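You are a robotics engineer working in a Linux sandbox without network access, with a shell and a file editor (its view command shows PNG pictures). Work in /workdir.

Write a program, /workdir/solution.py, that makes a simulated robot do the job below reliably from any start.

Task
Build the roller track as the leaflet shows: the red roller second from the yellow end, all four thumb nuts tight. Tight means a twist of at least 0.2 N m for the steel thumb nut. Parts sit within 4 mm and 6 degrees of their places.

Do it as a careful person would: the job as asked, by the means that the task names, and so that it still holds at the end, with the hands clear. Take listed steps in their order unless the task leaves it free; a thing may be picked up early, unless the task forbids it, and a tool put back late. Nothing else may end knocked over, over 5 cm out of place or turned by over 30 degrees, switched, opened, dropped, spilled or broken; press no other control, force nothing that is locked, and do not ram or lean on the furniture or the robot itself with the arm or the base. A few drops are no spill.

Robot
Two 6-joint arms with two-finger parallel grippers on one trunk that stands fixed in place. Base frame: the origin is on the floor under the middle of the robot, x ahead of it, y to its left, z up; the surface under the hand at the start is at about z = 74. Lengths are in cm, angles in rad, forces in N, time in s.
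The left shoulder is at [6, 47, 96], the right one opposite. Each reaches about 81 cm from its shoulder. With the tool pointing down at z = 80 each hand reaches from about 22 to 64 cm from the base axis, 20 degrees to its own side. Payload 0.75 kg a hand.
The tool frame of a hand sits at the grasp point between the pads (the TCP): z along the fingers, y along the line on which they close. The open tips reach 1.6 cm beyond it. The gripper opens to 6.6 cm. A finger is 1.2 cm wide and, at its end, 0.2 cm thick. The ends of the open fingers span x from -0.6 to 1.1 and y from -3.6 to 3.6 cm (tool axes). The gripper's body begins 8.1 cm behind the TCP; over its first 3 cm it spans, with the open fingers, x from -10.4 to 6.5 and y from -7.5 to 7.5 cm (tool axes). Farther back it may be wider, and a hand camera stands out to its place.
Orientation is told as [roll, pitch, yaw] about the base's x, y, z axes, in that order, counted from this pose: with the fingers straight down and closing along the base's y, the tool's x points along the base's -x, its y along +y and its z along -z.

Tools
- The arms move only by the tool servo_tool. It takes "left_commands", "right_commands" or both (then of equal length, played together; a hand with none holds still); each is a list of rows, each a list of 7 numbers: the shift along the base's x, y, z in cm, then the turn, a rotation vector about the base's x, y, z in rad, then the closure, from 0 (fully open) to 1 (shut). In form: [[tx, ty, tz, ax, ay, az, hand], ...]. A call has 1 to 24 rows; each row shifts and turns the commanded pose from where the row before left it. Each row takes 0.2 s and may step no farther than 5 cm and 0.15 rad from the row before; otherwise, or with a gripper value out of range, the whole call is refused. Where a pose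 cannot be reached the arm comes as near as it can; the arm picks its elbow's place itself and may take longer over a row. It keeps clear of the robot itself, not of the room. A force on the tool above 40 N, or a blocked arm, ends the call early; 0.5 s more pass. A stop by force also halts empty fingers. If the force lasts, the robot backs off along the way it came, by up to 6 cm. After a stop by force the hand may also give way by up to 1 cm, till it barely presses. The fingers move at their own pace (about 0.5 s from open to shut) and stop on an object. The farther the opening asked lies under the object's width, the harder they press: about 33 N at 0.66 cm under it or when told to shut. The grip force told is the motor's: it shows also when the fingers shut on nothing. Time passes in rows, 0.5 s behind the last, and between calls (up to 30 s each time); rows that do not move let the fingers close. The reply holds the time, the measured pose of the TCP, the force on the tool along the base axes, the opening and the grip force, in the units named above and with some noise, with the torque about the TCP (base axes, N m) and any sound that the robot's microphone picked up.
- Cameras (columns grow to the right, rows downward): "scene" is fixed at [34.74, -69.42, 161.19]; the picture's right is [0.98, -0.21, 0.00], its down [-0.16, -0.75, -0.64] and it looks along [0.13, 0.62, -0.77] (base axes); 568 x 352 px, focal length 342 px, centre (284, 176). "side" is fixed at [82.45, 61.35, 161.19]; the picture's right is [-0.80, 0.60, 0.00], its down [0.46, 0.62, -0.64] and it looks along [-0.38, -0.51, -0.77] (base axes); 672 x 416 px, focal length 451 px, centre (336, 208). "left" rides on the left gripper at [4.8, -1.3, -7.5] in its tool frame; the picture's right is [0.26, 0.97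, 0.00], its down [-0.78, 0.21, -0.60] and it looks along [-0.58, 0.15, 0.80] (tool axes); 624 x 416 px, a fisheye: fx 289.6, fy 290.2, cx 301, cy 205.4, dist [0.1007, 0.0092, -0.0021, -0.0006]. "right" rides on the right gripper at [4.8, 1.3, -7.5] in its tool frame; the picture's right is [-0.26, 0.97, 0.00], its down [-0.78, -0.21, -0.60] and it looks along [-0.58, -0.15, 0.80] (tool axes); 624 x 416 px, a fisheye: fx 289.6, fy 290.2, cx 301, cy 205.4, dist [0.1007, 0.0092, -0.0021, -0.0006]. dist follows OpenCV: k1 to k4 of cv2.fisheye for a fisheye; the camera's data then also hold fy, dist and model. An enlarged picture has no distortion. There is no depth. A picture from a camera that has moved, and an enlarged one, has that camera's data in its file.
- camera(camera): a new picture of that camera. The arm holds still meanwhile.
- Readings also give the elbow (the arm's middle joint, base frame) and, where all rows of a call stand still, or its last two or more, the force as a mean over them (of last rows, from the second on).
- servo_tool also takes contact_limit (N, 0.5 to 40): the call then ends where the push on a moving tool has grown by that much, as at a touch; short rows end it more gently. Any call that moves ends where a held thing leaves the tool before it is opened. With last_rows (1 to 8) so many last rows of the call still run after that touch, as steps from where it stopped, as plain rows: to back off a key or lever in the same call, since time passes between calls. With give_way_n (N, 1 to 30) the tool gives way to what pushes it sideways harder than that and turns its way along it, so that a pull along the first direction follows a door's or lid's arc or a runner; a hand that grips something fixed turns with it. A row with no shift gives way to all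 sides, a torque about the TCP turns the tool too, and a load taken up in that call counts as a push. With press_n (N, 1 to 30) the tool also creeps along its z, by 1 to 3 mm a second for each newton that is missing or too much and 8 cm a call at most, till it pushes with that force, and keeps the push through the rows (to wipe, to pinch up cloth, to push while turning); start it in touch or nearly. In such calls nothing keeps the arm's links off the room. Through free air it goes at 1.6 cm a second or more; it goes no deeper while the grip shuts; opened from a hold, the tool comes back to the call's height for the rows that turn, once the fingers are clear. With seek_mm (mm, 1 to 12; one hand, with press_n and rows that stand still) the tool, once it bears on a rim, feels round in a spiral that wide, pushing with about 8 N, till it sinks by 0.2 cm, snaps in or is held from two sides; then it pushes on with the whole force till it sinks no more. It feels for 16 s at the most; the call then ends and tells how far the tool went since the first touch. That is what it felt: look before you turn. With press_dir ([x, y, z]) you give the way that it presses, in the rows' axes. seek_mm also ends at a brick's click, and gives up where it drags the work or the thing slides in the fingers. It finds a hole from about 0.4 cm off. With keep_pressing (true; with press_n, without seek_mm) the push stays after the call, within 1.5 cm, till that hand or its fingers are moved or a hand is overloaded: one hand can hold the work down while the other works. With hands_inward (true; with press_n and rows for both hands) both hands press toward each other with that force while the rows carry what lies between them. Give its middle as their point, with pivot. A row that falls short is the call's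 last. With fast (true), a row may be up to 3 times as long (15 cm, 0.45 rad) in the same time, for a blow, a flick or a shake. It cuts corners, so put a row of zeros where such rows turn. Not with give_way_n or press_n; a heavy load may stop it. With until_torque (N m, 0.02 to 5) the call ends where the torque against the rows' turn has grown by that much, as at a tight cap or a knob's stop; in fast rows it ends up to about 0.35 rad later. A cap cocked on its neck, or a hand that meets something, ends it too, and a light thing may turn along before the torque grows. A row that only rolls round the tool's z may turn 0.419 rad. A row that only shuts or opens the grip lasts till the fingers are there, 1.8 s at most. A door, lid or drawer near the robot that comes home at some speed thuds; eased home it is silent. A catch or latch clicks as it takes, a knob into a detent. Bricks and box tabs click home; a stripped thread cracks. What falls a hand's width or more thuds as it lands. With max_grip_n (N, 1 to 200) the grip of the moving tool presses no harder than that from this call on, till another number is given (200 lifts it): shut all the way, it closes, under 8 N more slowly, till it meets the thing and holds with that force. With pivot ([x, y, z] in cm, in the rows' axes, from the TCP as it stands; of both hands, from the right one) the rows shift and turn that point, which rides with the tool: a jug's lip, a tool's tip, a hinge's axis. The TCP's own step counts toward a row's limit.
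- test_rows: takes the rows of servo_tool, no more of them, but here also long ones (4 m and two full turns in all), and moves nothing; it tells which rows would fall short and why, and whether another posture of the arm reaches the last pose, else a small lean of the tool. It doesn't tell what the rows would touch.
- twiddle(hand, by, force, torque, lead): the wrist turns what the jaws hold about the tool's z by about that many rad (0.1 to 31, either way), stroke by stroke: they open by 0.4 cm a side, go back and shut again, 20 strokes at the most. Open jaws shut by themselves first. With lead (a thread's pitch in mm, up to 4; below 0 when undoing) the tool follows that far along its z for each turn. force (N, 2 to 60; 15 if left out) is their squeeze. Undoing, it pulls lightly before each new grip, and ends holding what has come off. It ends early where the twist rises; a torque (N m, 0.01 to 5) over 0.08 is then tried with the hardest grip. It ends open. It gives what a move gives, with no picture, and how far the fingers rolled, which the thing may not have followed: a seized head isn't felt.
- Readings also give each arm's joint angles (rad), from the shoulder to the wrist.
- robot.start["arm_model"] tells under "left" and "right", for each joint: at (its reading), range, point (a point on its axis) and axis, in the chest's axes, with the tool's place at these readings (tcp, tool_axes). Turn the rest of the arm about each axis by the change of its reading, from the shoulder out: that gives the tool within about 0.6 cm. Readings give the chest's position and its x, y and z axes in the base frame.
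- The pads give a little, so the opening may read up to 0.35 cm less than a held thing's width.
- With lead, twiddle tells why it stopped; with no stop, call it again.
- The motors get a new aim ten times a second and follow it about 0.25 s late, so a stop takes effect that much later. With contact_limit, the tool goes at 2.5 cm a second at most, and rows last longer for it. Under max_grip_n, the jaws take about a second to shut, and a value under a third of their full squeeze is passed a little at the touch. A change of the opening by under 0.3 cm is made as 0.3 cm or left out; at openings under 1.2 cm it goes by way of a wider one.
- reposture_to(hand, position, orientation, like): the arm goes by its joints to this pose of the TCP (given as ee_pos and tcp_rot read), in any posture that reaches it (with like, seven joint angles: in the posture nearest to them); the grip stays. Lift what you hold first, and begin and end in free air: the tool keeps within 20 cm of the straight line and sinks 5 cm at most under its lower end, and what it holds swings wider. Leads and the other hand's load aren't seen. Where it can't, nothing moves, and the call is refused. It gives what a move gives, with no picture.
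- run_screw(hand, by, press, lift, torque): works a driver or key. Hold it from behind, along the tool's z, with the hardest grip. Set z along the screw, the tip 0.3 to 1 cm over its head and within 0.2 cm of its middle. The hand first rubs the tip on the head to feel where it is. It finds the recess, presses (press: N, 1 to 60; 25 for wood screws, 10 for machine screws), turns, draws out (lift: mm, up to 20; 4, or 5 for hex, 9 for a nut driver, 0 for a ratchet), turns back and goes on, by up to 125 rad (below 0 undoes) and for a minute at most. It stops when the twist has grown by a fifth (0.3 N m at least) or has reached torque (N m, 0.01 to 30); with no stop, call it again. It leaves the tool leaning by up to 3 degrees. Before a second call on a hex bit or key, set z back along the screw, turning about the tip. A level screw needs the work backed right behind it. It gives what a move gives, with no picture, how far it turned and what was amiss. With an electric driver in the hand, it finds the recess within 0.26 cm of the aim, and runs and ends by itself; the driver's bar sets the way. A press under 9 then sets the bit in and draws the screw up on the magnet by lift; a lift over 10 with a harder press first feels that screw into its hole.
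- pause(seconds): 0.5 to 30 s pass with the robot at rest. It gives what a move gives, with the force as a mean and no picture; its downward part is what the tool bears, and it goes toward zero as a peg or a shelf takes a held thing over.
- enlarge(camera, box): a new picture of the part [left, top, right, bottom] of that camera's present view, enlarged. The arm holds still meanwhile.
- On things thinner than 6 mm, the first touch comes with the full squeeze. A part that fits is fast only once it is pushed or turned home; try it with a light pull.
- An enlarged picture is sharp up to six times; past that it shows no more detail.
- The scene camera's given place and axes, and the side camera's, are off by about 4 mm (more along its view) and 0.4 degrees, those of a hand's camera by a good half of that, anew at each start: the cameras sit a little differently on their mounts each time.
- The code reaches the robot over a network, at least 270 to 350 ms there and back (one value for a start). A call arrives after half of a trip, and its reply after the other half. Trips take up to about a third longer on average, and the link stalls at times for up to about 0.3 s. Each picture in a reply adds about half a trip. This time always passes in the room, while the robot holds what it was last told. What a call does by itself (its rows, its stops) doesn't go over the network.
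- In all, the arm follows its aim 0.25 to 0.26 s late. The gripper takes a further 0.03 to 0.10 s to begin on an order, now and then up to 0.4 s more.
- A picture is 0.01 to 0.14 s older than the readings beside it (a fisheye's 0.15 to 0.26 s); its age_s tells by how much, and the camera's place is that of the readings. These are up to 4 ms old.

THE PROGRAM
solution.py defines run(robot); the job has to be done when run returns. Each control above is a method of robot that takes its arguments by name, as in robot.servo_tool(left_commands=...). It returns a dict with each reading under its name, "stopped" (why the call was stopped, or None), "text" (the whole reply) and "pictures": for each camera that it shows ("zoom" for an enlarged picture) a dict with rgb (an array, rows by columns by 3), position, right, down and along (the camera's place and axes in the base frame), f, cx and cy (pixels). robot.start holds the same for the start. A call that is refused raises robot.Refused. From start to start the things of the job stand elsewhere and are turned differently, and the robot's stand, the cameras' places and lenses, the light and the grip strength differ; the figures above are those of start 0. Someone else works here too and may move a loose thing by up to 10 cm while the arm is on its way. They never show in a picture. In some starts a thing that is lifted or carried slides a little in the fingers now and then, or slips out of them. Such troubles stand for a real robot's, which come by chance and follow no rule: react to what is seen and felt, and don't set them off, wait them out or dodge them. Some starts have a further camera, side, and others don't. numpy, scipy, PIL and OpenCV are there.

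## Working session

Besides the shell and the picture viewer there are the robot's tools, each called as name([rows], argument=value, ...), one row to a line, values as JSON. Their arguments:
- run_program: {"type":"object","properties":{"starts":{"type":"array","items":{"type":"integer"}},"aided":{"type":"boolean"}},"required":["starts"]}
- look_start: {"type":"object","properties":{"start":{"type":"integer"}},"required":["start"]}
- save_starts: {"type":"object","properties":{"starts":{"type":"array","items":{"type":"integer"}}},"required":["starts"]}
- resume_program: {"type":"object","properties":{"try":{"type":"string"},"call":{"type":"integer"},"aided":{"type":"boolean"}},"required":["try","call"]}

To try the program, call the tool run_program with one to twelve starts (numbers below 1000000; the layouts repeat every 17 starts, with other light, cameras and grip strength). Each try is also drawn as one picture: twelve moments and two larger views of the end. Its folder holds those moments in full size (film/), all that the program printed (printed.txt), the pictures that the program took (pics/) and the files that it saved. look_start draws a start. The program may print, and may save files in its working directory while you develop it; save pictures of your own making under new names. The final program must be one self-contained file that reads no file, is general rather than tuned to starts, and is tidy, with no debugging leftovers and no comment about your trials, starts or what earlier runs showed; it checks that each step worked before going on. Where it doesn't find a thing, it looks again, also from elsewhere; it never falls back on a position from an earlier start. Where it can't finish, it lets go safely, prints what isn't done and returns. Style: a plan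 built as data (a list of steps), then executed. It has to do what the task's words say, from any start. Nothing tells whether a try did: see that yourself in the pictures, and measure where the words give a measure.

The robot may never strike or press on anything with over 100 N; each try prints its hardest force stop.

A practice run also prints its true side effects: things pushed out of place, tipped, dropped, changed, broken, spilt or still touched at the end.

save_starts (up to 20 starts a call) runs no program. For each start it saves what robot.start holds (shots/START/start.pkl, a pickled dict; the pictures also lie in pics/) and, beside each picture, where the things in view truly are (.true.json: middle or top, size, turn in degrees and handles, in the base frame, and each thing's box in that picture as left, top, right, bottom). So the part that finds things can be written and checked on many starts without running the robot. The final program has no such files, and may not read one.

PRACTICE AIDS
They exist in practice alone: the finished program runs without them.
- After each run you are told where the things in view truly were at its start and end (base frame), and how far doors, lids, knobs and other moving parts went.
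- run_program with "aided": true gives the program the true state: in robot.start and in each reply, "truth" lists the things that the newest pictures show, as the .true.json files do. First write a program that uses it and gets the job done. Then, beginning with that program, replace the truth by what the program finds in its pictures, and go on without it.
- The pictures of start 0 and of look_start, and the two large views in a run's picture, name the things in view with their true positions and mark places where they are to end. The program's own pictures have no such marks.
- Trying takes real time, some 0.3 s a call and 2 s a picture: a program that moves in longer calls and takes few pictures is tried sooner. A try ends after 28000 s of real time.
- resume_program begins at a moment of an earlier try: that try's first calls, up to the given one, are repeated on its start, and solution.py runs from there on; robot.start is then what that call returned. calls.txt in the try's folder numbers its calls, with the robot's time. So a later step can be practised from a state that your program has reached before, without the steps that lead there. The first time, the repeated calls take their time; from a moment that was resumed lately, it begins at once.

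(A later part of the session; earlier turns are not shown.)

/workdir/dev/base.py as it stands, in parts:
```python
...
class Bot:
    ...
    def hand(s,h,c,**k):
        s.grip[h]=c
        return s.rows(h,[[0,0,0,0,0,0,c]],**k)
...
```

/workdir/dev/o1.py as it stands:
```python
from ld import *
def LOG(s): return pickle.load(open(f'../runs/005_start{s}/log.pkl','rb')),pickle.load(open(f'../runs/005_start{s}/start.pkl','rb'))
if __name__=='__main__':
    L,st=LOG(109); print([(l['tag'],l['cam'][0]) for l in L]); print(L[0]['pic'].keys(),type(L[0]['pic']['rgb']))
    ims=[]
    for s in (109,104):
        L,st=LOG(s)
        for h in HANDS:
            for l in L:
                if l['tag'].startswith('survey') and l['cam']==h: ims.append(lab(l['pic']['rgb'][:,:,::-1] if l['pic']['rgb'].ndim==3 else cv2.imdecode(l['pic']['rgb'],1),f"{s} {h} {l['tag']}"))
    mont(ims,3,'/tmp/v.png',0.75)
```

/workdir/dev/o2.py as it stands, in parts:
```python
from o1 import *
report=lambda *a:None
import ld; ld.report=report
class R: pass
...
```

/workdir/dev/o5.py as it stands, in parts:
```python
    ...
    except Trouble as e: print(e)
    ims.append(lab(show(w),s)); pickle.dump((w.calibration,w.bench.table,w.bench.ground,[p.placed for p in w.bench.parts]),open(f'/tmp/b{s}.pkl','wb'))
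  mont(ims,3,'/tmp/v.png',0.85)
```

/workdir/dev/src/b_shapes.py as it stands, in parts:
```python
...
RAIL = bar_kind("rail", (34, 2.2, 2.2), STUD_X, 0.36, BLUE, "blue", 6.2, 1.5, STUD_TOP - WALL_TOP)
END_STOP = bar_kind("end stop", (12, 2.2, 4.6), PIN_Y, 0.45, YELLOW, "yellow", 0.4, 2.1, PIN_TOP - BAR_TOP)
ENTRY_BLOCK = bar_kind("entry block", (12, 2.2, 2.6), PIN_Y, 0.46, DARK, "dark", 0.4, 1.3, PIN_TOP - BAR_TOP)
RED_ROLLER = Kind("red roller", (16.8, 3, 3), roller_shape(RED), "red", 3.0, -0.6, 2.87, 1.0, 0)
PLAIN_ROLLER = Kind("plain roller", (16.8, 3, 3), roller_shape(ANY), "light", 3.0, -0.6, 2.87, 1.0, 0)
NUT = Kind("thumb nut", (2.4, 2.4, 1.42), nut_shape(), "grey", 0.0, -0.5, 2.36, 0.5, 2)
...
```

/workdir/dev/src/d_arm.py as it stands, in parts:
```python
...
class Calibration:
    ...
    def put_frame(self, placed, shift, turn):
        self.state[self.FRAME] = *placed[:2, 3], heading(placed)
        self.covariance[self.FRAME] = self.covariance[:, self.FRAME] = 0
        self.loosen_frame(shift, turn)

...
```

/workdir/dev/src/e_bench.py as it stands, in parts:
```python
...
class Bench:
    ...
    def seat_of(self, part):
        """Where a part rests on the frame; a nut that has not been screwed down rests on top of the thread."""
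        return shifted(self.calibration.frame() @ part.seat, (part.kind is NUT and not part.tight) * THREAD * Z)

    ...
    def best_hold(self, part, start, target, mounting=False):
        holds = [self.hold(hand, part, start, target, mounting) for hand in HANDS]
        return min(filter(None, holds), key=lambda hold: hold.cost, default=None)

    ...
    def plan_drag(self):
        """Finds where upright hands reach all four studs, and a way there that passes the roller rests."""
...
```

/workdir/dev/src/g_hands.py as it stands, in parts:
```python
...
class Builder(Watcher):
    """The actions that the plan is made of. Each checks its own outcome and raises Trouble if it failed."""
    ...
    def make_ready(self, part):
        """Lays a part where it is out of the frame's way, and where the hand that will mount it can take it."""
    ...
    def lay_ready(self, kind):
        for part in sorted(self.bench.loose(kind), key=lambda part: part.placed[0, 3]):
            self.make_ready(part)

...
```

```bash
cd /workdir/dev; sed -i 's/^report=lambda \*a:None/report=lambda *a:None/' o2.py; (python o5.py | grep -v '^   ' ) ; cat > o7.py <<'E'
from o5 import *
for s in range(101,113):
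    L,st=LOG(s); r=R(); r.start=st; w=Builder(r); t0=time.time()
    cal,table,ground,pl=pickle.load(open(f'/tmp/b{s}.pkl','rb')); w.calibration.__dict__=cal.__dict__; b=w.bench; b.table=table; b.ground=ground
    for p,q in zip(b.parts,pl): p.placed=q
    b.parts=[p for p in b.parts if p.placed is not None]
    out=[]
    def transfer(part,target):
        h=b.best_hold(part,part.placed,target); out.append('%s:%s%.1f'%(part.kind.name[:2],h.hand[0],h.cost)); part.placed=target
    w.transfer=transfer
    try:
        b.plan_drag()
        for k in (RAIL, END_STOP, ENTRY_BLOCK, NUT, RED_ROLLER, PLAIN_ROLLER): w.lay_ready(k)
        w.calibration.put_frame(b.way[-1],.1,.01); b.lane[:]=0; out.append('|')
        for p in b.parts:
            w.make_ready(p); h=b.best_hold(p,p.placed,b.seat_of(p),True); out.append('%s%.1f'%(h.hand[0],h.cost)); p.mounted=True
    except Trouble as e: out.append(str(e))
    print(s,'%.0fs'%(time.time()-t0),b.way[-1][:2,3],' '.join(out))
E
python o7.py
```

```text
101 [4.8 6.6] [0.4 0.3 0.3 0.3 0.5 0.5 0.4 0.3 0.2 0.2 0.1 0.2 0.2 0.2] ['0.74']
102 [4.7 6.4] [0.8 1.  0.9 0.8 0.8 0.8 0.7 0.7 0.6 0.6 0.5 0.6 0.6 0.5] ['0.56']
103 [5.5 6.6] [0.4 0.5 0.4 0.3 0.5 0.5 0.3 0.2 0.3 0.2 0.2 nan 0.1 0.1] ['0.51']
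104 [4.8 6.8] [0.5 0.3 0.5 0.2 0.6 0.7 0.4 0.4 0.2 0.2 0.1 0.1 0.2 0.1] ['0.72']
105 [4.8 5.8] [0.2 0.4 0.3 0.4 0.5 0.3 0.1 0.  0.1 0.2 0.3 0.1 0.2 0.1] ['0.69']
106 [4.9 6.2] [0.4 0.6 0.7 0.9 0.4 0.6 0.1 0.4 0.1 0.1 0.4 0.3 0.3 0.2] ['0.69']
107 [4.9 5.6] [0.4 0.3 0.4 0.4 0.2 0.4 0.2 0.3 0.2 0.1 0.1 0.1 0.1 0.1] ['0.65']
108 [4.3 6.1] [0.9 0.4 0.4 0.5 0.9 1.2 0.8 1.  0.5 0.6 0.4 0.4 0.4 0.3] ['0.67']
109 [5.3 6.2] [0.3 0.5 0.3 0.3 0.3 0.2 0.3 0.3 0.4 0.3 0.4 0.4 0.4 0.5] ['0.68']
110 [4.6 6.1] [0.4 0.3 0.4 0.3 0.4 0.4 0.2 0.3 0.2 0.2 0.3 0.3 0.2 0.1] ['0.69']
111 [4.7 5.8] [1.3 1.1 1.1 0.9 1.3 1.  0.9 1.  0.8 0.5 0.7 0.7 0.7 0.6] ['0.62']
112 [4.8 5.9] [0.7 0.9 1.  0.8 0.7 0.6 0.5 0.4 0.5 0.6 0.7 0.8 0.8 0.9] ['0.72']
101 13s [34.  0.] ra:r0.0 ra:l0.1 en:l0.1 en:r0.0 th:r0.0 th:l0.0 th:r0.0 th:l0.0 | l0.2 r0.1 r0.1 r0.1 l0.0 l0.0 r0.0 l0.1 l0.1 r0.1 l0.0 l0.0 r0.0 r0.0
102 13s [39.5  0. ] ra:l0.0 ra:l0.0 en:l0.0 en:r0.0 th:r0.0 th:l0.0 th:r0.0 th:l0.0 | l0.3 r0.0 r0.0 r0.1 l0.1 l0.0 r0.0 l0.0 l0.1 l0.1 l0.0 l0.0 r0.0 r0.0
103 8s [39.  0.] ra:l0.0 ra:r0.1 en:l0.1 en:r0.0 th:r0.0 th:l0.0 | l0.3 r0.0 r0.0 r0.1 l0.1 l0.0 r0.0 l0.1 l0.1 r0.2 l0.0 r0.0 r0.0
104 11s [33.5  4. ] ra:l0.0 ra:r0.5 en:l0.1 en:r0.0 th:l0.0 th:r0.0 th:l0.0 | l0.1 r0.1 r0.1 r0.1 l0.0 l0.0 r0.1 l0.1 l0.1 r0.2 l0.0 l0.0 r0.0 r0.0
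105 13s [34.  0.] ra:l0.0 ra:l0.0 en:l0.0 en:r0.0 th:r0.0 th:l0.0 th:r0.0 th:l0.0 | l0.1 l0.0 l0.1 r0.1 r0.1 r0.1 l0.1 r0.0 l0.1 l0.1 r0.0 r0.0 l0.0 l0.0
106 12s [39.  0.] ra:l0.1 ra:r0.0 en:l0.1 en:r0.0 th:l0.0 th:r0.0 th:r0.0 th:l0.0 | l0.3 r0.1 r0.2 r0.6 l0.0 l0.0 r0.0 l0.4 r0.1 l0.2 l0.0 l0.0 r0.0 r0.0
107 13s [37.5  0. ] ra:r0.0 ra:r0.0 en:l0.0 en:r0.0 th:r0.0 th:l0.0 th:r0.0 th:l0.0 | l0.3 r0.1 r0.1 r0.1 l0.1 l0.1 r0.0 l0.1 r0.1 r0.2 l0.0 l0.0 r0.0 r0.0
108 13s [38.5  0. ] ra:l0.0 ra:l0.1 en:l0.1 en:r0.0 th:r0.0 th:l0.0 th:r0.0 th:l0.0 | l0.3 r0.0 r0.0 r0.0 l0.1 l0.0 r0.0 l0.1 l0.1 l0.1 l0.0 l0.0 r0.0 r0.0
109 11s [34.  3.] ra:r0.0 ra:r0.0 en:l0.1 en:r0.0 th:l0.4 th:r0.0 th:l0.0 | l0.1 r0.1 r0.1 r0.1 l0.0 l0.0 r0.0 l0.1 r0.1 r0.1 l0.0 l0.0 r0.0 r0.0
110 13s [33.5  0. ] ra:l0.0 ra:r0.0 en:l0.0 en:r0.0 th:r0.0 th:l0.0 th:r0.0 th:l0.0 | l0.1 r0.0 r0.1 r0.1 l0.1 l0.0 r0.0 l0.1 r0.1 l0.1 l0.0 l0.0 r0.0 r0.0
111 13s [34.5  1. ] ra:r0.0 ra:l0.0 en:l0.1 en:r0.0 th:r0.0 th:l0.0 th:r0.0 th:l0.0 | l0.1 r0.0 r0.1 r0.1 l0.1 l0.1 r0.0 l0.1 r0.1 l0.1 l0.0 l0.0 r0.0 r0.0
112 9s [33.5 -3. ] ra:r0.0 ra:l0.1 en:l0.1 en:r0.0 th:r0.0 th:l0.0 | l0.4 r0.0 r0.1 r0.1 l0.1 l0.0 r0.0 l0.1 l0.1 r0.1 r0.1 l0.0 r0.0 r0.0
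```

run_program(starts=[201,202,203,204], aided=true)

```text
start 201: the program ran to its end; ended at 1488 s after 812 calls; force stops 0; side effects: none; picture: runs/017_start201/film.png
truly, at the start (base frame, cm): track frame middle [59.4, 7.3, 78.0], turned -89.0 degrees; plain roller middle [61.2, 52.3, 75.5], turned -102.0 degrees; plain roller middle [57.2, 36.0, 76.1], turned -93.0 degrees; plain roller middle [58.4, -15.2, 76.1], turned -93.0 degrees; plain roller middle [58.0, -21.2, 76.1], turned -93.0 degrees; brake roller middle [56.9, 30.1, 76.1], turned -93.0 degrees; plain roller middle [57.7, -27.2, 76.1], turned -93.0 degrees; guide rail middle [33.8, 4.0, 75.1], turned -90.0 degrees; guide rail middle [44.6, 4.2, 75.1], turned -95.0 degrees; end stop middle [40.4, 33.2, 76.3], turned 174.0 degrees; entry block middle [32.9, 40.8, 75.3], turned -24.0 degrees; steel thumb nut middle [34.3, -20.9, 74.7], turned 169.0 degrees; steel thumb nut middle [47.1, -33.6, 74.7], turned -50.0 degrees; steel thumb nut middle [43.8, -22.4, 74.7], turned -30.0 degrees; steel thumb nut middle [57.9, -37.0, 74.7], turned -167.0 degrees; roller rest middle [58.0, -21.2, 74.5], turned -93.0 degrees
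truly, at the end (base frame, cm): track frame middle [38.1, 0.2, 78.0], turned -89.0 degrees; plain roller middle [38.1, 12.7, 78.2], turned -89.0 degrees; plain roller middle [37.8, 7.8, 78.2], turned -89.0 degrees; plain roller middle [38.3, 2.8, 78.2], turned -89.0 degrees; plain roller middle [38.1, -2.2, 78.2], turned -89.0 degrees; brake roller middle [38.4, -7.3, 78.2], turned -89.0 degrees; plain roller middle [38.3, -12.2, 78.2], turned -89.0 degrees; guide rail middle [46.8, 0.4, 79.9], turned -89.0 degrees; guide rail middle [29.4, 0.1, 79.9], turned -89.0 degrees; end stop middle [38.4, -15.6, 79.3], turned 91.0 degrees; entry block middle [37.9, 16.0, 78.3], turned -89.0 degrees; steel thumb nut middle [29.3, 10.1, 81.7], turned 148.0 degrees; steel thumb nut middle [47.0, -9.6, 81.7], turned -84.0 degrees; steel thumb nut middle [46.7, 10.4, 81.7], turned 10.0 degrees; steel thumb nut middle [29.6, -9.9, 81.7], turned -145.0 degrees; roller rest middle [57.2, 36.1, 74.5], turned -93.0 degrees
The roller track is built, and its four thumb nuts are tight.
end real 2258 cpu 60 calls 812

start 202: the program ran to its end; ended at 556 s after 303 calls; force stops 0; side effects: none; picture: runs/017_start202/film.png
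truly, at the start (base frame, cm): track frame middle [51.0, 0.0, 78.0], turned -92.0 degrees; plain roller middle [54.7, 39.6, 76.1], turned -105.0 degrees; plain roller middle [53.2, 33.8, 76.1], turned -105.0 degrees; plain roller middle [55.6, -23.3, 76.1], turned -91.0 degrees; plain roller middle [55.5, -29.3, 76.1], turned -91.0 degrees; brake roller middle [51.6, 28.0, 76.1], turned -105.0 degrees; plain roller middle [55.4, -35.3, 76.1], turned -91.0 degrees; guide rail middle [29.1, 1.9, 75.1], turned -90.0 degrees; guide rail middle [35.6, 2.5, 75.1], turned -93.0 degrees; end stop middle [33.8, 44.5, 76.3], turned 28.0 degrees; entry block middle [35.6, 29.1, 75.3], turned 164.0 degrees; steel thumb nut middle [32.4, -26.7, 74.7], turned 127.0 degrees; steel thumb nut middle [44.5, -46.4, 74.7], turned 106.0 degrees; steel thumb nut middle [37.2, -19.4, 74.7], turned -77.0 degrees; steel thumb nut middle [40.2, -30.0, 74.7], turned -122.0 degrees; roller rest middle [55.5, -29.3, 74.5], turned -91.0 degrees
truly, at the end (base frame, cm): track frame middle [51.0, 0.0, 78.0], turned -92.0 degrees; plain roller middle [54.7, 39.6, 76.1], turned -105.0 degrees; plain roller middle [53.2, 33.8, 76.1], turned -105.0 degrees; plain roller middle [55.6, -23.3, 76.1], turned -91.0 degrees; plain roller middle [55.5, -29.3, 76.1], turned -91.0 degrees; brake roller middle [51.6, 28.0, 76.1], turned -105.0 degrees; plain roller middle [55.4, -35.3, 76.1], turned -91.0 degrees; guide rail middle [53.4, 48.4, 75.1], turned 1.0 degrees; guide rail middle [48.7, 57.3, 75.1], turned 15.0 degrees; end stop middle [31.4, -35.7, 76.3], turned -45.0 degrees; entry block middle [35.6, 29.1, 75.3], turned 164.0 degrees; steel thumb nut middle [30.9, 34.6, 74.7], turned -167.0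 degrees; steel thumb nut middle [44.5, -46.4, 74.7], turned 106.0 degrees; steel thumb nut middle [26.2, -3.8, 75.3], turned -82.0 degrees; steel thumb nut middle [40.2, -30.0, 74.7], turned -122.0 degrees; roller rest middle [53.2, 33.8, 74.5], turned -105.0 degrees
lay each thumb nut ready: a move was stopped: stopped in row 9 (left hand): the held thing left the tool; the commanded pose is now the measured one
lay each thumb nut ready: the thumb nut is not where it was
lay each thumb nut ready: the thumb nut is not where it was
lay each thumb nut ready: the thumb nut is not where it was
lay each thumb nut ready: the thumb nut is not where it was
Not done: find a way for the frame; lay each rail ready; lay each end stop ready; lay each entry block ready; lay each thumb nut ready; lay each red roller ready; lay each plain roller ready; draw the frame nearer; mount red roller 1; mount plain roller 1; mount plain roller 2; mount plain roller 3; mount plain roller 4; mount plain roller 5; mount end stop 1; mount entry block 1; mount rail 1; mount rail 2; mount thumb nut 1; tighten thumb nut 1; mount thumb nut 2; tighten thumb nut 2; mount thumb nut 3; tighten thumb nut 3; mount thumb nut 4; tighten thumb nut 4; check the track
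end real 663 cpu 71 calls 303

start 203: the program ran to its end; ended at 1651 s after 872 calls; force stops 0; side effects: none; picture: runs/017_start203/film.png
truly, at the start (base frame, cm): track frame middle [52.6, 2.0, 78.0], turned -87.0 degrees; plain roller middle [53.7, 37.1, 76.1], turned -101.0 degrees; plain roller middle [52.6, 31.2, 76.1], turned -101.0 degrees; plain roller middle [57.7, -28.3, 76.1], turned -129.0 degrees; plain roller middle [53.9, -33.0, 76.1], turned -129.0 degrees; brake roller middle [51.4, 25.3, 76.1], turned -101.0 degrees; plain roller middle [50.1, -37.6, 76.1], turned -129.0 degrees; guide rail middle [30.4, 4.5, 75.1], turned -90.0 degrees; guide rail middle [34.5, -11.0, 75.1], turned -91.0 degrees; end stop middle [37.5, 35.6, 76.3], turned 178.0 degrees; entry block middle [31.2, 34.3, 75.3], turned -14.0 degrees; steel thumb nut middle [34.6, -32.8, 74.7], turned -25.0 degrees; steel thumb nut middle [28.0, -30.3, 74.7], turned 85.0 degrees; steel thumb nut middle [28.2, -20.5, 74.7], turned -16.0 degrees; steel thumb nut middle [34.5, -42.4, 74.7], turned 148.0 degrees; roller rest middle [53.9, -33.0, 74.5], turned -129.0 degrees
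truly, at the end (base frame, cm): track frame middle [33.8, -0.2, 78.0], turned -91.0 degrees; plain roller middle [34.0, 12.3, 78.2], turned -91.0 degrees; plain roller middle [33.9, 7.3, 78.2], turned -91.0 degrees; plain roller middle [33.9, 2.4, 78.2], turned -91.0 degrees; plain roller middle [33.8, -2.6, 78.2], turned -91.0 degrees; brake roller middle [33.8, -7.7, 78.2], turned -91.0 degrees; plain roller middle [33.6, -12.6, 78.2], turned -91.0 degrees; guide rail middle [42.5, -0.2, 79.9], turned -91.0 degrees; guide rail middle [25.1, 0.0, 79.9], turned -91.0 degrees; end stop middle [33.6, -15.9, 79.3], turned 89.0 degrees; entry block middle [33.9, 15.6, 78.3], turned 89.0 degrees; steel thumb nut middle [42.4, -10.3, 81.7], turned -103.0 degrees; steel thumb nut middle [25.2, 9.9, 81.7], turned 83.0 degrees; steel thumb nut middle [42.6, 9.7, 81.7], turned -11.0 degrees; steel thumb nut middle [25.0, -10.1, 81.7], turned -172.0 degrees; roller rest middle [52.6, 31.1, 74.5], turned -101.0 degrees
draw the frame nearer: the frame's way is not free
The roller track is built, and its four thumb nuts are tight.
end real 2441 cpu 77 calls 872

start 204: the program ran to its end; ended at 1771 s after 964 calls; force stops 0; side effects: none; picture: runs/017_start204/film.png
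truly, at the start (base frame, cm): track frame middle [54.4, 0.6, 78.0], turned -87.0 degrees; plain roller middle [64.3, 37.8, 76.1], turned -127.0 degrees; plain roller middle [60.7, 33.0, 76.1], turned -127.0 degrees; plain roller middle [60.6, -27.1, 76.1], turned -71.0 degrees; plain roller middle [62.5, -32.8, 76.1], turned -71.0 degrees; brake roller middle [57.1, 28.1, 76.1], turned -127.0 degrees; plain roller middle [64.4, -38.5, 76.1], turned -71.0 degrees; guide rail middle [32.0, -0.6, 75.1], turned -88.0 degrees; guide rail middle [36.8, 0.8, 75.1], turned -89.0 degrees; end stop middle [40.1, 38.7, 76.3], turned -91.0 degrees; entry block middle [36.1, 28.8, 75.3], turned -136.0 degrees; steel thumb nut middle [35.3, -27.3, 74.7], turned 8.0 degrees; steel thumb nut middle [45.9, -25.2, 74.7], turned 80.0 degrees; steel thumb nut middle [35.3, -22.5, 74.7], turned 21.0 degrees; steel thumb nut middle [32.8, -40.5, 74.7], turned -155.0 degrees; roller rest middle [62.5, -32.8, 74.5], turned -71.0 degrees
truly, at the end (base frame, cm): track frame middle [39.0, 0.4, 78.0], turned -89.0 degrees; plain roller middle [39.1, 12.9, 78.2], turned -89.0 degrees; plain roller middle [39.0, 8.0, 78.2], turned -89.0 degrees; plain roller middle [38.9, 3.0, 78.2], turned -89.0 degrees; plain roller middle [38.9, -2.0, 78.2], turned -89.0 degrees; brake roller middle [39.2, -7.1, 78.2], turned -89.0 degrees; plain roller middle [39.3, -12.0, 78.2], turned -89.0 degrees; guide rail middle [30.3, 0.4, 79.9], turned -89.0 degrees; guide rail middle [47.8, 0.4, 79.9], turned -89.0 degrees; end stop middle [39.1, -15.4, 79.3], turned 91.0 degrees; entry block middle [38.9, 16.2, 78.3], turned -89.0 degrees; steel thumb nut middle [47.8, -9.5, 81.7], turned -14.0 degrees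; steel thumb nut middle [30.2, 10.3, 81.7], turned 85.0 degrees; steel thumb nut middle [47.6, 10.5, 81.7], turned 58.0 degrees; steel thumb nut middle [30.4, -9.7, 81.7], turned -119.0 degrees; roller rest middle [60.7, 33.0, 74.5], turned -127.0 degrees
mount entry block 1: the entry block does not go in
mount thumb nut 2: the thumb nut does not go in
The roller track is built, and its four thumb nuts are tight.
end real 2773 cpu 72 calls 964
```

```bash
cd /workdir/runs; grep -n "NOTE\|TROUBLE\|TAKE" 017_start202/report.txt | cut -c1-220; echo; awk '$1>=150 && $1<=205' 017_start202/report.txt | cut -c1-200 | grep -v "  frame\|STEP" | head -90
```

```text
44:  35   66.7 TAKE rail left 0.01 [29.1  1.6 75.2] to [54.  48.  75.1] 
52:  54  106.8 TAKE rail left 0.02 [35.8  2.2 75.1] to [49.5 57.  75.1] 
61:  74  140.6 TAKE end stop left 0.07 [34.1 44.1 76.3] to [28.5  1.5 76.3] 
69:  92  171.2 TAKE end stop right 0.01 [28.5  1.5 76.3] to [ 31.5 -36.   76.3] 
79: 113  207.7 TAKE thumb nut right 0.00 [ 32.4 -27.1  74.7] to [33.   0.  74.7] 
87: 130  234.2 TAKE thumb nut left 0.00 [32.9 -0.1 74.8] to [31.5 34.5 74.7] 
95: 150  271.5 TAKE thumb nut right 0.00 [ 37.3 -19.8  74.7] to [33.   0.  74.7] 
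103: 169  302.6 TAKE thumb nut left 0.00 [33.1 -0.  74.8] to [43.5 24.  74.7] 
107: 180  326.2 NOTE heard: thud | stopped in row 9 (left hand): the held thing left the tool; the commanded pose is now the measured one
108: 180  326.2 TROUBLE lay each thumb nut ready a move was stopped: stopped in row 9 (left hand): the held thing left the tool; the commanded pose is now the measured one
150: 208  365.6 TAKE thumb nut left 0.00 [26.2 -4.  74.7] to [42.  22.5 74.7] 
152: 210  381.2 TROUBLE lay each thumb nut ready the thumb nut is not where it was
194: 238  421.0 TAKE thumb nut left 0.00 [26.2 -4.  74.7] to [42.  22.5 74.7] 
196: 240  436.5 TROUBLE lay each thumb nut ready the thumb nut is not where it was
238: 268  476.7 TAKE thumb nut left 0.00 [26.2 -4.  74.7] to [49.5 21.  74.7] 
240: 270  492.4 TROUBLE lay each thumb nut ready the thumb nut is not where it was
282: 298  532.1 TAKE thumb nut left 0.00 [25.9 -4.7 74.7] to [49.5 21.  74.7] 
284: 300  547.9 TROUBLE lay each thumb nut ready the thumb nut is not where it was

 150  271.5   part thumb nut q 0.90 n 78 [-0.1  0.6  0.5 -0.8  0.1  0. ]
 150  271.5 TAKE thumb nut right 0.00 [ 37.3 -19.8  74.7] to [33.   0.  74.7] 
 153  280.7   part thumb nut q 0.92 n 78 [-0.1  1.4  1.2  0.2 -0.4  0. ]
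 158  287.7    opening 2.35 26.9 [ 0.6  0.6 -0.3]
 159  287.7   held thumb nut q 0.72 n 43 [ 0.3 -0.1 -0.3  0.4 -2.  -0.2] [ 0.3 -0.   1.3]
 161  293.4   held thumb nut q 0.84 n 43 [ 0.   0.2 -0.3 -0.1 13.6  0.2] [0.3 0.  1.2]
 163  296.2    lay [ 0.3 -1.   1.5] [  3.6  19.1  -7.   -3.5 -11.2   2. ]
 164  297.3    lay [ 1.   0.6 -0.2] [ 3.  21.6 -7.2 -2.3 -4.4  7.7]
 169  302.6   part thumb nut q 0.87 n 78 [-0.6 -1.1  0.8  0.5 -1.4 -0. ]
 169  302.6 TAKE thumb nut left 0.00 [33.1 -0.  74.8] to [43.5 24.  74.7] 
 172  315.0   part thumb nut q 0.95 n 78 [-0.8 -0.2 -0.6 -0.1  0.6  0. ]
 178  322.7    opening 2.35 26.9 [ 0.1 -0.6  0. ]
 179  322.7   held thumb nut q 0.83 n 47 [-1.  -0.1 -0.9 -0.  12.4 -0.1] [ 0.2 -0.   1.3]
 180  326.2 NOTE heard: thud | stopped in row 9 (left hand): the held thing left the tool; the commanded pose is now the measured one
 180  326.2 TROUBLE lay each thumb nut ready a move was stopped: stopped in row 9 (left hand): the held thing left the tool; the commanded pose is now the measured one
```

View /workdir/runs/017_start201/film.png

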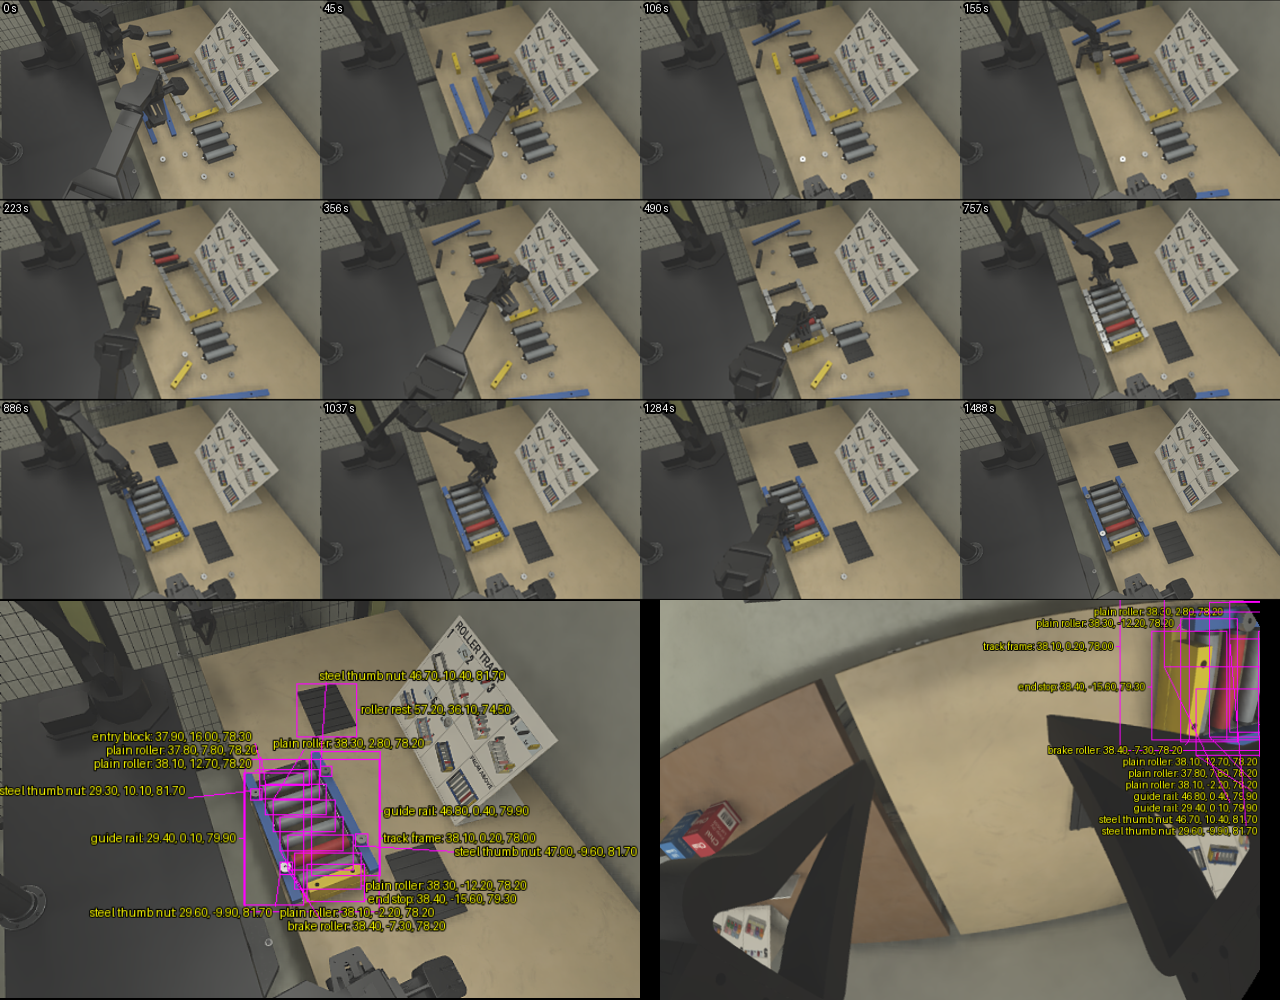

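```bash
cd /workdir/runs; grep -h "stroke\|snug\|straddle\|STEP tighten\|NOTE" 017_start201/report.txt | cut -c1-200 | head -48; for s in 201 203 204; do grep -h "snug" 017_start$s/report.txt | cut -c1-200;  grep -c "stroke " 017_start$s/report.txt; done
```

```text
 536  861.7 STEP tighten thumb nut 1
 542  870.2    straddle [ 3.7 -4.1 94.4]
 548  882.0    stroke None -2.69 2.32 [0.18, 0.12, 0.06]
 549  885.8    straddle [-0.   0.   1.9]
 550  891.6    stroke None -2.69 2.38 [0.16, -0.07, -0.02]
 551  895.6    straddle [ 0.3 -0.1  1.8]
 552  901.6    stroke None -2.69 2.36 [0.1, 0.11, 0.01]
 553  905.4    straddle [0.4 0.2 1.7]
 554  911.2    stroke None -2.70 2.32 [0.19, -0.06, 0.0]
 555  915.2    straddle [0.5 0.4 1.7]
 556  921.0    stroke None -2.70 2.36 [0.32, -0.04, 0.02]
 557  925.0    straddle [0.5 0.1 1.6]
 558  930.8    stroke None -2.70 2.38 [0.34, -0.04, -0.03]
 559  934.8    straddle [ 0.4 -0.1  1.7]
 560  940.6    stroke None -2.70 2.32 [0.33, -0.06, 0.08]
 561  944.6    straddle [ 0.4 -0.4  1.8]
 562  946.3 NOTE stopped in row 4 (left hand): the torque grew by the amount asked; the commanded pose is now the measured one
 562  946.3    stroke stopped in row 4 (left hand): the torque grew by the amount asked; the commanded pose is now the measured one 2.41 2.32 [0.04, 0.11, -0.15]
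 566  952.1    straddle [-1.7  0.5 47.5]
 584  980.7    snug [0.0, 0.05, 0.01, 0.02, 0.09, 0.16, 0.26, 0.32, 0.23, 0.23, 0.22, 0.07, 0.14] 32.6 2.36
 609 1013.5 STEP tighten thumb nut 2
 615 1022.0    straddle [ 0.1  0.7 96.6]
 619 1032.0    stroke None -2.69 2.32 [0.02, -0.06, 0.01]
 620 1036.0    straddle [-0.4  0.6 -2.6]
 623 1047.1    stroke None -2.69 2.38 [0.2, 0.19, 0.07]
 624 1050.9    straddle [ 0.2 -0.4 -0.2]
 625 1058.3    stroke None -2.69 2.36 [0.28, 0.02, 0.03]
 626 1062.3    straddle [-0.2 -0.3 -1. ]
 627 1068.5    stroke None -2.69 2.32 [-0.06, -0.02, 0.04]
 628 1072.5    straddle [ 0.  -0.1 -1.9]
 629 1081.5    stroke None -2.69 2.36 [-0.13, -0.14, 0.07]
 630 1085.5    straddle [ 0.5 -0.  -0.9]
 631 1092.9    stroke None -2.69 2.38 [0.23, 0.3, 0.06]
 632 1097.3    straddle [ 0.   0.1 -1.1]
 633 1105.1    stroke None -2.69 2.34 [0.07, 0.18, 0.13]
 634 1109.1    straddle [-0.1 -0.  -1.5]
 635 1110.8 NOTE stopped in row 4 (left hand): the torque grew by the amount asked; the commanded pose is now the measured one
 635 1110.8    stroke stopped in row 4 (left hand): the torque grew by the amount asked; the commanded pose is now the measured one 2.49 2.32 [-0.05, 0.07, -0.11]
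 639 1116.6    straddle [-3.1  2.8 43.3]
 656 1144.2    snug [0.0, 0.03, 0.12, 0.14, 0.14, 0.22, 0.17, 0.24, 0.27, 0.26, 0.21, 0.15, 0.14] 33.2 2.38
 682 1184.7 STEP tighten thumb nut 3
 688 1193.1    straddle [ 0.9  4.9 96.7]
 695 1207.7    stroke None 2.69 2.32 [-0.15, -0.02, 0.06]
 696 1211.7    straddle [-0.2 -0.3  0.8]
 697 1218.3    stroke None 2.69 2.36 [0.05, -0.04, 0.02]
 698 1222.3    straddle [0.3 0.  0.4]
 699 1228.1    stroke None 2.69 2.38 [-0.34, -0.01, 0.07]
 700 1232.9    straddle [-0.2 -0.1  0.4]
 584  980.7    snug [0.0, 0.05, 0.01, 0.02, 0.09, 0.16, 0.26, 0.32, 0.23, 0.23, 0.22, 0.07, 0.14] 32.6 2.36
 656 1144.2    snug [0.0, 0.03, 0.12, 0.14, 0.14, 0.22, 0.17, 0.24, 0.27, 0.26, 0.21, 0.15, 0.14] 33.2 2.38
 724 1298.0    snug [0.0, 0.05, 0.22, 0.24, 0.37, 0.3] 32.9 2.32
 794 1451.7    snug [0.0, 0.05, 0.0, 0.0, 0.1, 0.15, 0.25, 0.31, 0.3] 32.7 2.32
32
 620 1072.0    snug [0.0, 0.14, 0.12, 0.04, 0.1, 0.19, 0.24, 0.27, 0.21, 0.18, 0.14, 0.11, 0.12] 27.0 2.37
 689 1235.2    snug [0.0, 0.1, 0.16, 0.18, 0.05, 0.1, 0.1, 0.16, 0.05, 0.1, 0.08, 0.17, 0.14] 27.2 2.33
 709 1268.0    snug [0.0, 0.1, 0.08, 0.16, 0.23, 0.27, 0.25, 0.2, 0.17, 0.13, 0.07, 0.07, 0.07] 27.1 2.33
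 775 1431.9    snug [0.0, 0.19, 0.22, 0.27, 0.32] 27.2 2.35
 852 1609.9    snug [0.0, 0.04, 0.2, 0.22, 0.27, 0.3] 27.2 2.35
32
 652 1118.6    snug [0.0, 0.14, 0.21, 0.09, 0.06, -0.04, 0.17, 0.31, 0.29] 33.5 2.34
 802 1427.6    snug [0.0, 0.13, 0.27, 0.3] 33.2 2.34
 870 1581.0    snug [0.0, 0.1, 0.07, 0.17, 0.28, 0.3] 33.3 2.34
 946 1734.7    snug [0.0, 0.12, 0.2, 0.29, 0.24, 0.35, 0.28] 33.2 2.37
32
```

```bash
cd /workdir/runs; for s in 201 203 204; do echo == $s; grep -h "NOTE\|TROUBLE" 017_start$s/report.txt | grep -v "torque against\|until_torque" | cut -c1-200 | head -20;  grep -h "seated" 017_start$s/report.txt | awk '{printf "%s/%s ", $(NF-1),$NF}'; echo; done; awk '/STEP mount entry block/{f=1} f{print} /STEP mount rail 1/{if(f)exit}' 017_start204/report.txt | grep -v candidate | cut -c1-170 | head -50
```

```text
== 201
 562  946.3 NOTE stopped in row 4 (left hand): the torque grew by the amount asked; the commanded pose is now the measured one
 635 1110.8 NOTE stopped in row 4 (left hand): the torque grew by the amount asked; the commanded pose is now the measured one
 709 1276.7 NOTE stopped in row 6 (right hand): the torque grew by the amount asked; the commanded pose is now the measured one
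 777 1426.0 NOTE stopped in row 6 (right hand): the torque grew by the amount asked; the commanded pose is now the measured one
0.19/0.004 0.14/0.002 0.16/0.003 0.20/0.001 0.20/0.001 0.23/0.003 0.06/0.002 0.08/0.005 0.10/0.001 0.03/0.001 0.11/0.000 0.16/0.001 0.11/0.000 0.15/0.001 0.10/0.000 0.11/0.001 0.13/0.000 0.11/0.001 0.18/0.002 0.14/0.002 0.09/0.002 0.21/0.002 0.17/0.003 0.22/0.003 0.12/0.003 0.11/0.004 0.04/0.002 0.04/0.004 0.13/0.001 0.08/0.000 0.21/0.001 0.09/0.001 
== 203
 213  372.5 TROUBLE draw the frame nearer the frame's way is not free
 599 1036.7 NOTE stopped in row 4 (left hand): the torque grew by the amount asked; the commanded pose is now the measured one
 671 1203.5 NOTE stopped in row 4 (left hand): the torque grew by the amount asked; the commanded pose is now the measured one
 762 1412.5 NOTE stopped in row 5 (right hand): the torque grew by the amount asked; the commanded pose is now the measured one
 838 1588.2 NOTE stopped in row 8 (right hand): the torque grew by the amount asked; the commanded pose is now the measured one
0.14/0.003 0.15/0.004 0.12/0.005 0.14/0.003 0.14/0.002 0.13/0.002 0.03/0.005 0.08/0.002 0.04/0.001 0.11/0.002 0.11/0.001 0.13/0.000 0.08/0.001 0.15/0.000 0.13/0.000 0.14/0.000 0.15/0.001 0.15/0.000 0.13/0.004 0.13/0.001 0.12/0.001 0.13/0.006 0.06/0.005 0.11/0.003 0.08/0.005 0.16/0.002 0.21/0.003 0.04/0.004 0.13/0.000 0.09/0.001 0.16/0.001 0.05/0.000 
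== 204
 457  759.9 TROUBLE mount entry block 1 the entry block does not go in
 635 1092.2 NOTE stopped in row 4 (left hand): the torque grew by the amount asked; the commanded pose is now the measured one
 696 1206.1 TROUBLE mount thumb nut 2 the thumb nut does not go in
 789 1409.1 NOTE stopped in row 4 (left hand): the torque grew by the amount asked; the commanded pose is now the measured one
 857 1561.1 NOTE stopped in row 4 (right hand): the torque grew by the amount asked; the commanded pose is now the measured one
 931 1711.8 NOTE stopped in row 5 (right hand): the torque grew by the amount asked; the commanded pose is now the measured one
0.18/0.003 0.19/0.003 0.19/0.004 0.14/0.002 0.14/0.003 0.18/0.002 0.03/0.002 0.04/0.001 0.08/0.007 0.16/0.001 0.10/0.000 0.13/0.000 0.05/0.000 0.05/0.000 0.11/0.001 0.11/0.001 0.11/0.000 0.09/0.000 0.13/0.002 0.14/0.005 0.14/0.003 0.17/0.001 0.11/0.003 0.18/0.002 0.10/0.002 0.04/0.003 0.08/0.003 0.11/0.002 0.11/0.000 0.09/0.001 0.15/0.001 0.07/0.000 
 406  659.3 STEP mount entry block 1
 406  659.3 TAKE entry block left 0.03 [36.6 28.3 75.3] to [39.3 15.9 78.3] mounting
 409  666.2   part entry block q 0.91 n 110 [ 0.8 -0.9  1.3 -1.4 -4.   1.7]
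 415  673.7    opening 2.11 33.1 [ 0.3  0.1 -2.3]
 416  673.7   held entry block q 0.84 n 69 [-0.8  0.1  1.1  0.3 -1.8  4.2] [-0.3  0.   1.7]
 418  678.5   held entry block q 0.74 n 69 [-0.1 -0.  -0.   0.1  2.3 -0.5] [-0.3  0.   1.7]
 420  680.8   held entry block q 0.84 n 69 [ 0.  -0.  -0.   0.3  0.8 -0.6] [-0.3  0.   1.7]
 420  680.8   frame left q 0.91 n 171 [ 0.3  1.  -0.3  1.6 -0.1  1.8]
 425  686.6   held entry block q 0.76 n 67 [ 0.8 -0.3 -1.3 -0.3 12.9 -4.6] [-0.2 -0.   1.6]
 430  691.2   held entry block q 0.78 n 67 [ 0.1  0.1  0.1  0.1 -2.6  0.3] [-0.2 -0.   1.6]
 431  693.0    insert entry block 1.5000000000000002 0.15 0.86 [ 2.4 -1.3] [  2.9  26.6  17.8  -1.4 -21.5   0.3]
 432  698.1    insert entry block 1.5000000000000002 0.25 0.86 [ 3.1 -2.9] [-1.8 -1.5 17.8  2.2 -3.9  8.5]
 433  703.1    insert entry block 1.5000000000000002 0.35 0.83 [ 2.7 -2.5] [ -0.5  -0.1  14.2  -1.  -10.9  11.6]
 434  708.1    insert entry block 1.5000000000000002 None 0.82 [ 3.5 -2.3] [ -1.2  -2.6  18.6  -1.1 -14.6  12.6]
 436  710.5   held entry block q 0.75 n 69 [-0.4  0.   0.   0.1 25.6 -6.1] [-0.2 -0.   1.6]
 438  712.9   held entry block q 0.80 n 69 [-0.7  0.3  1.1  0.1 -8.4  3.2] [-0.3  0.   1.7]
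 438  712.9   frame left q 0.87 n 153 [ 0.4  0.2  0.2  0.8 -1.  -0.3]
 442  717.8   held entry block q 0.74 n 69 [ 0.   0.  -0.   0.1  0.4 -0.1] [-0.2  0.   1.7]
 443  719.5    insert entry block 1.5000000000000002 0.15 0.74 [ 2.6 -2.7] [-3.1 25.2 14.9 -0.5 -9.7  4.3]
 444  724.5    insert entry block 1.5000000000000002 0.25 0.73 [ 3.2 -3.3] [-1.9 -3.5 15.8  1.5  2.3 10.3]
 445  729.6    insert entry block 1.5000000000000002 0.35 0.72 [ 3.2 -4.4] [ -5.1  -7.   21.6  -0.3 -11.2   9. ]
 446  734.6    insert entry block 1.5000000000000002 None 0.73 [ 2.4 -4. ] [-3.9 -1.3 11.8  0.9 -1.5 10.5]
 448  737.0   held entry block q 0.74 n 69 [-0.1 -0.  -0.2 -0.5 12.9  0.4] [-0.2  0.   1.7]
 450  739.4   held entry block q 0.80 n 69 [ 0.   0.1  0.2 -0.2 -2.5  0.7] [-0.2  0.   1.7]
 450  739.4   frame left q 0.87 n 153 [ 0.2  0.6  0.1  1.2 -0.6  0.9]
 453  743.1   held entry block q 0.74 n 69 [ 0.   0.  -0.1 -0.2  0.5  0.1] [-0.2  0.   1.7]
 454  744.9    insert entry block 1.5000000000000002 0.15 0.72 [ 3.1 -1.3] [-0.2 27.2 10.3  0.6 -5.8  9.8]
 455  749.9    insert entry block 1.5000000000000002 0.25 0.72 [ 3.8 -3.1] [-0.7 -2.4 12.9  2.3  8.3 18.2]
 456  754.9    insert entry block 1.5000000000000002 0.35 0.72 [ 3.5 -3. ] [-0.6 -1.  10.4  1.3  1.7 16.4]
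 457  759.9    insert entry block 1.5000000000000002 None 0.71 [ 3.1 -3. ] [-3.  -2.  12.1 -0.1 -2.2  8.9]
 457  759.9 TROUBLE mount entry block 1 the entry block does not go in
 457  759.9 STEP free the hands
 459  764.2   held entry block q 0.80 n 69 [-0.3  0.  -0.   0.5 16.1 -0.7] [-0.2  0.   1.7]
 461  767.3    lay [-0.7 -0.3 -1.1] [  2.9  15.    3.  -11.8  -0.5   9.5]
 462  768.4    lay [ 0.  -0.7 -1.2] [  1.5  24.  -10.3  -6.7  -2.4   1.6]
 468  777.7 STEP find the frame and the parts
 493  809.0   frame right q 0.83 n 664 [-0.5 -0.3 -0.4 -1.6  1.1 -2.1]
 493  809.0   frame left q 0.92 n 664 [-0.4  0.1 -0.1  0.3 -0.2  1.9]
 493  809.0   frame left q 0.91 n 457 [-1.1  1.  -0.3  1.1  2.3  1.7]
 493  809.0   frame right q 0.88 n 465 [ 0.6 -0.1 -0.5 -0.7 -0.8 -0.3]
 493  809.0   frame left q 0.91 n 433 [ 0.6 -0.5  0.2 -1.4 -1.8  1.7]
 493  809.0   frame right q 0.85 n 420 [ 0.7 -0.  -0.3  0.3 -1.6  0.8]
 493  809.0   frame right q 0.74 n 272 [ 0.1  1.7  0.3  2.3  0.3 -1.5]
 493  809.0   frame right q 0.77 n 193 [ 0.9 -0.4 -0.8 -0.1 -1.7  0.6]
 493  809.0   part rail q 0.84 n 289 [ 0.9  0.4  0.2 -3.1 -1.4 -2.5]
 493  809.0   part rail q 0.97 n 270 [ 0.6  3.1  0.5  2.4 -0.7 -7.6]
 493  809.0   part entry block q 0.97 n 141 [-0.  -2.2 -0.3 -0.7 -0.1 -9.5]
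 493  809.0   part thumb nut q 1.00 n 78 [ 2.2  1.4 -0.2 -0.   0.2  0. ]
 493  809.0   part thumb nut q 0.95 n 78 [ 0.1  0.3  0.   0.1 -0.5  0. ]
 493  809.0   part thumb nut q 0.97 n 78 [ 0.6  1.2 -0.  -0.4 -0.  -0. ]
```

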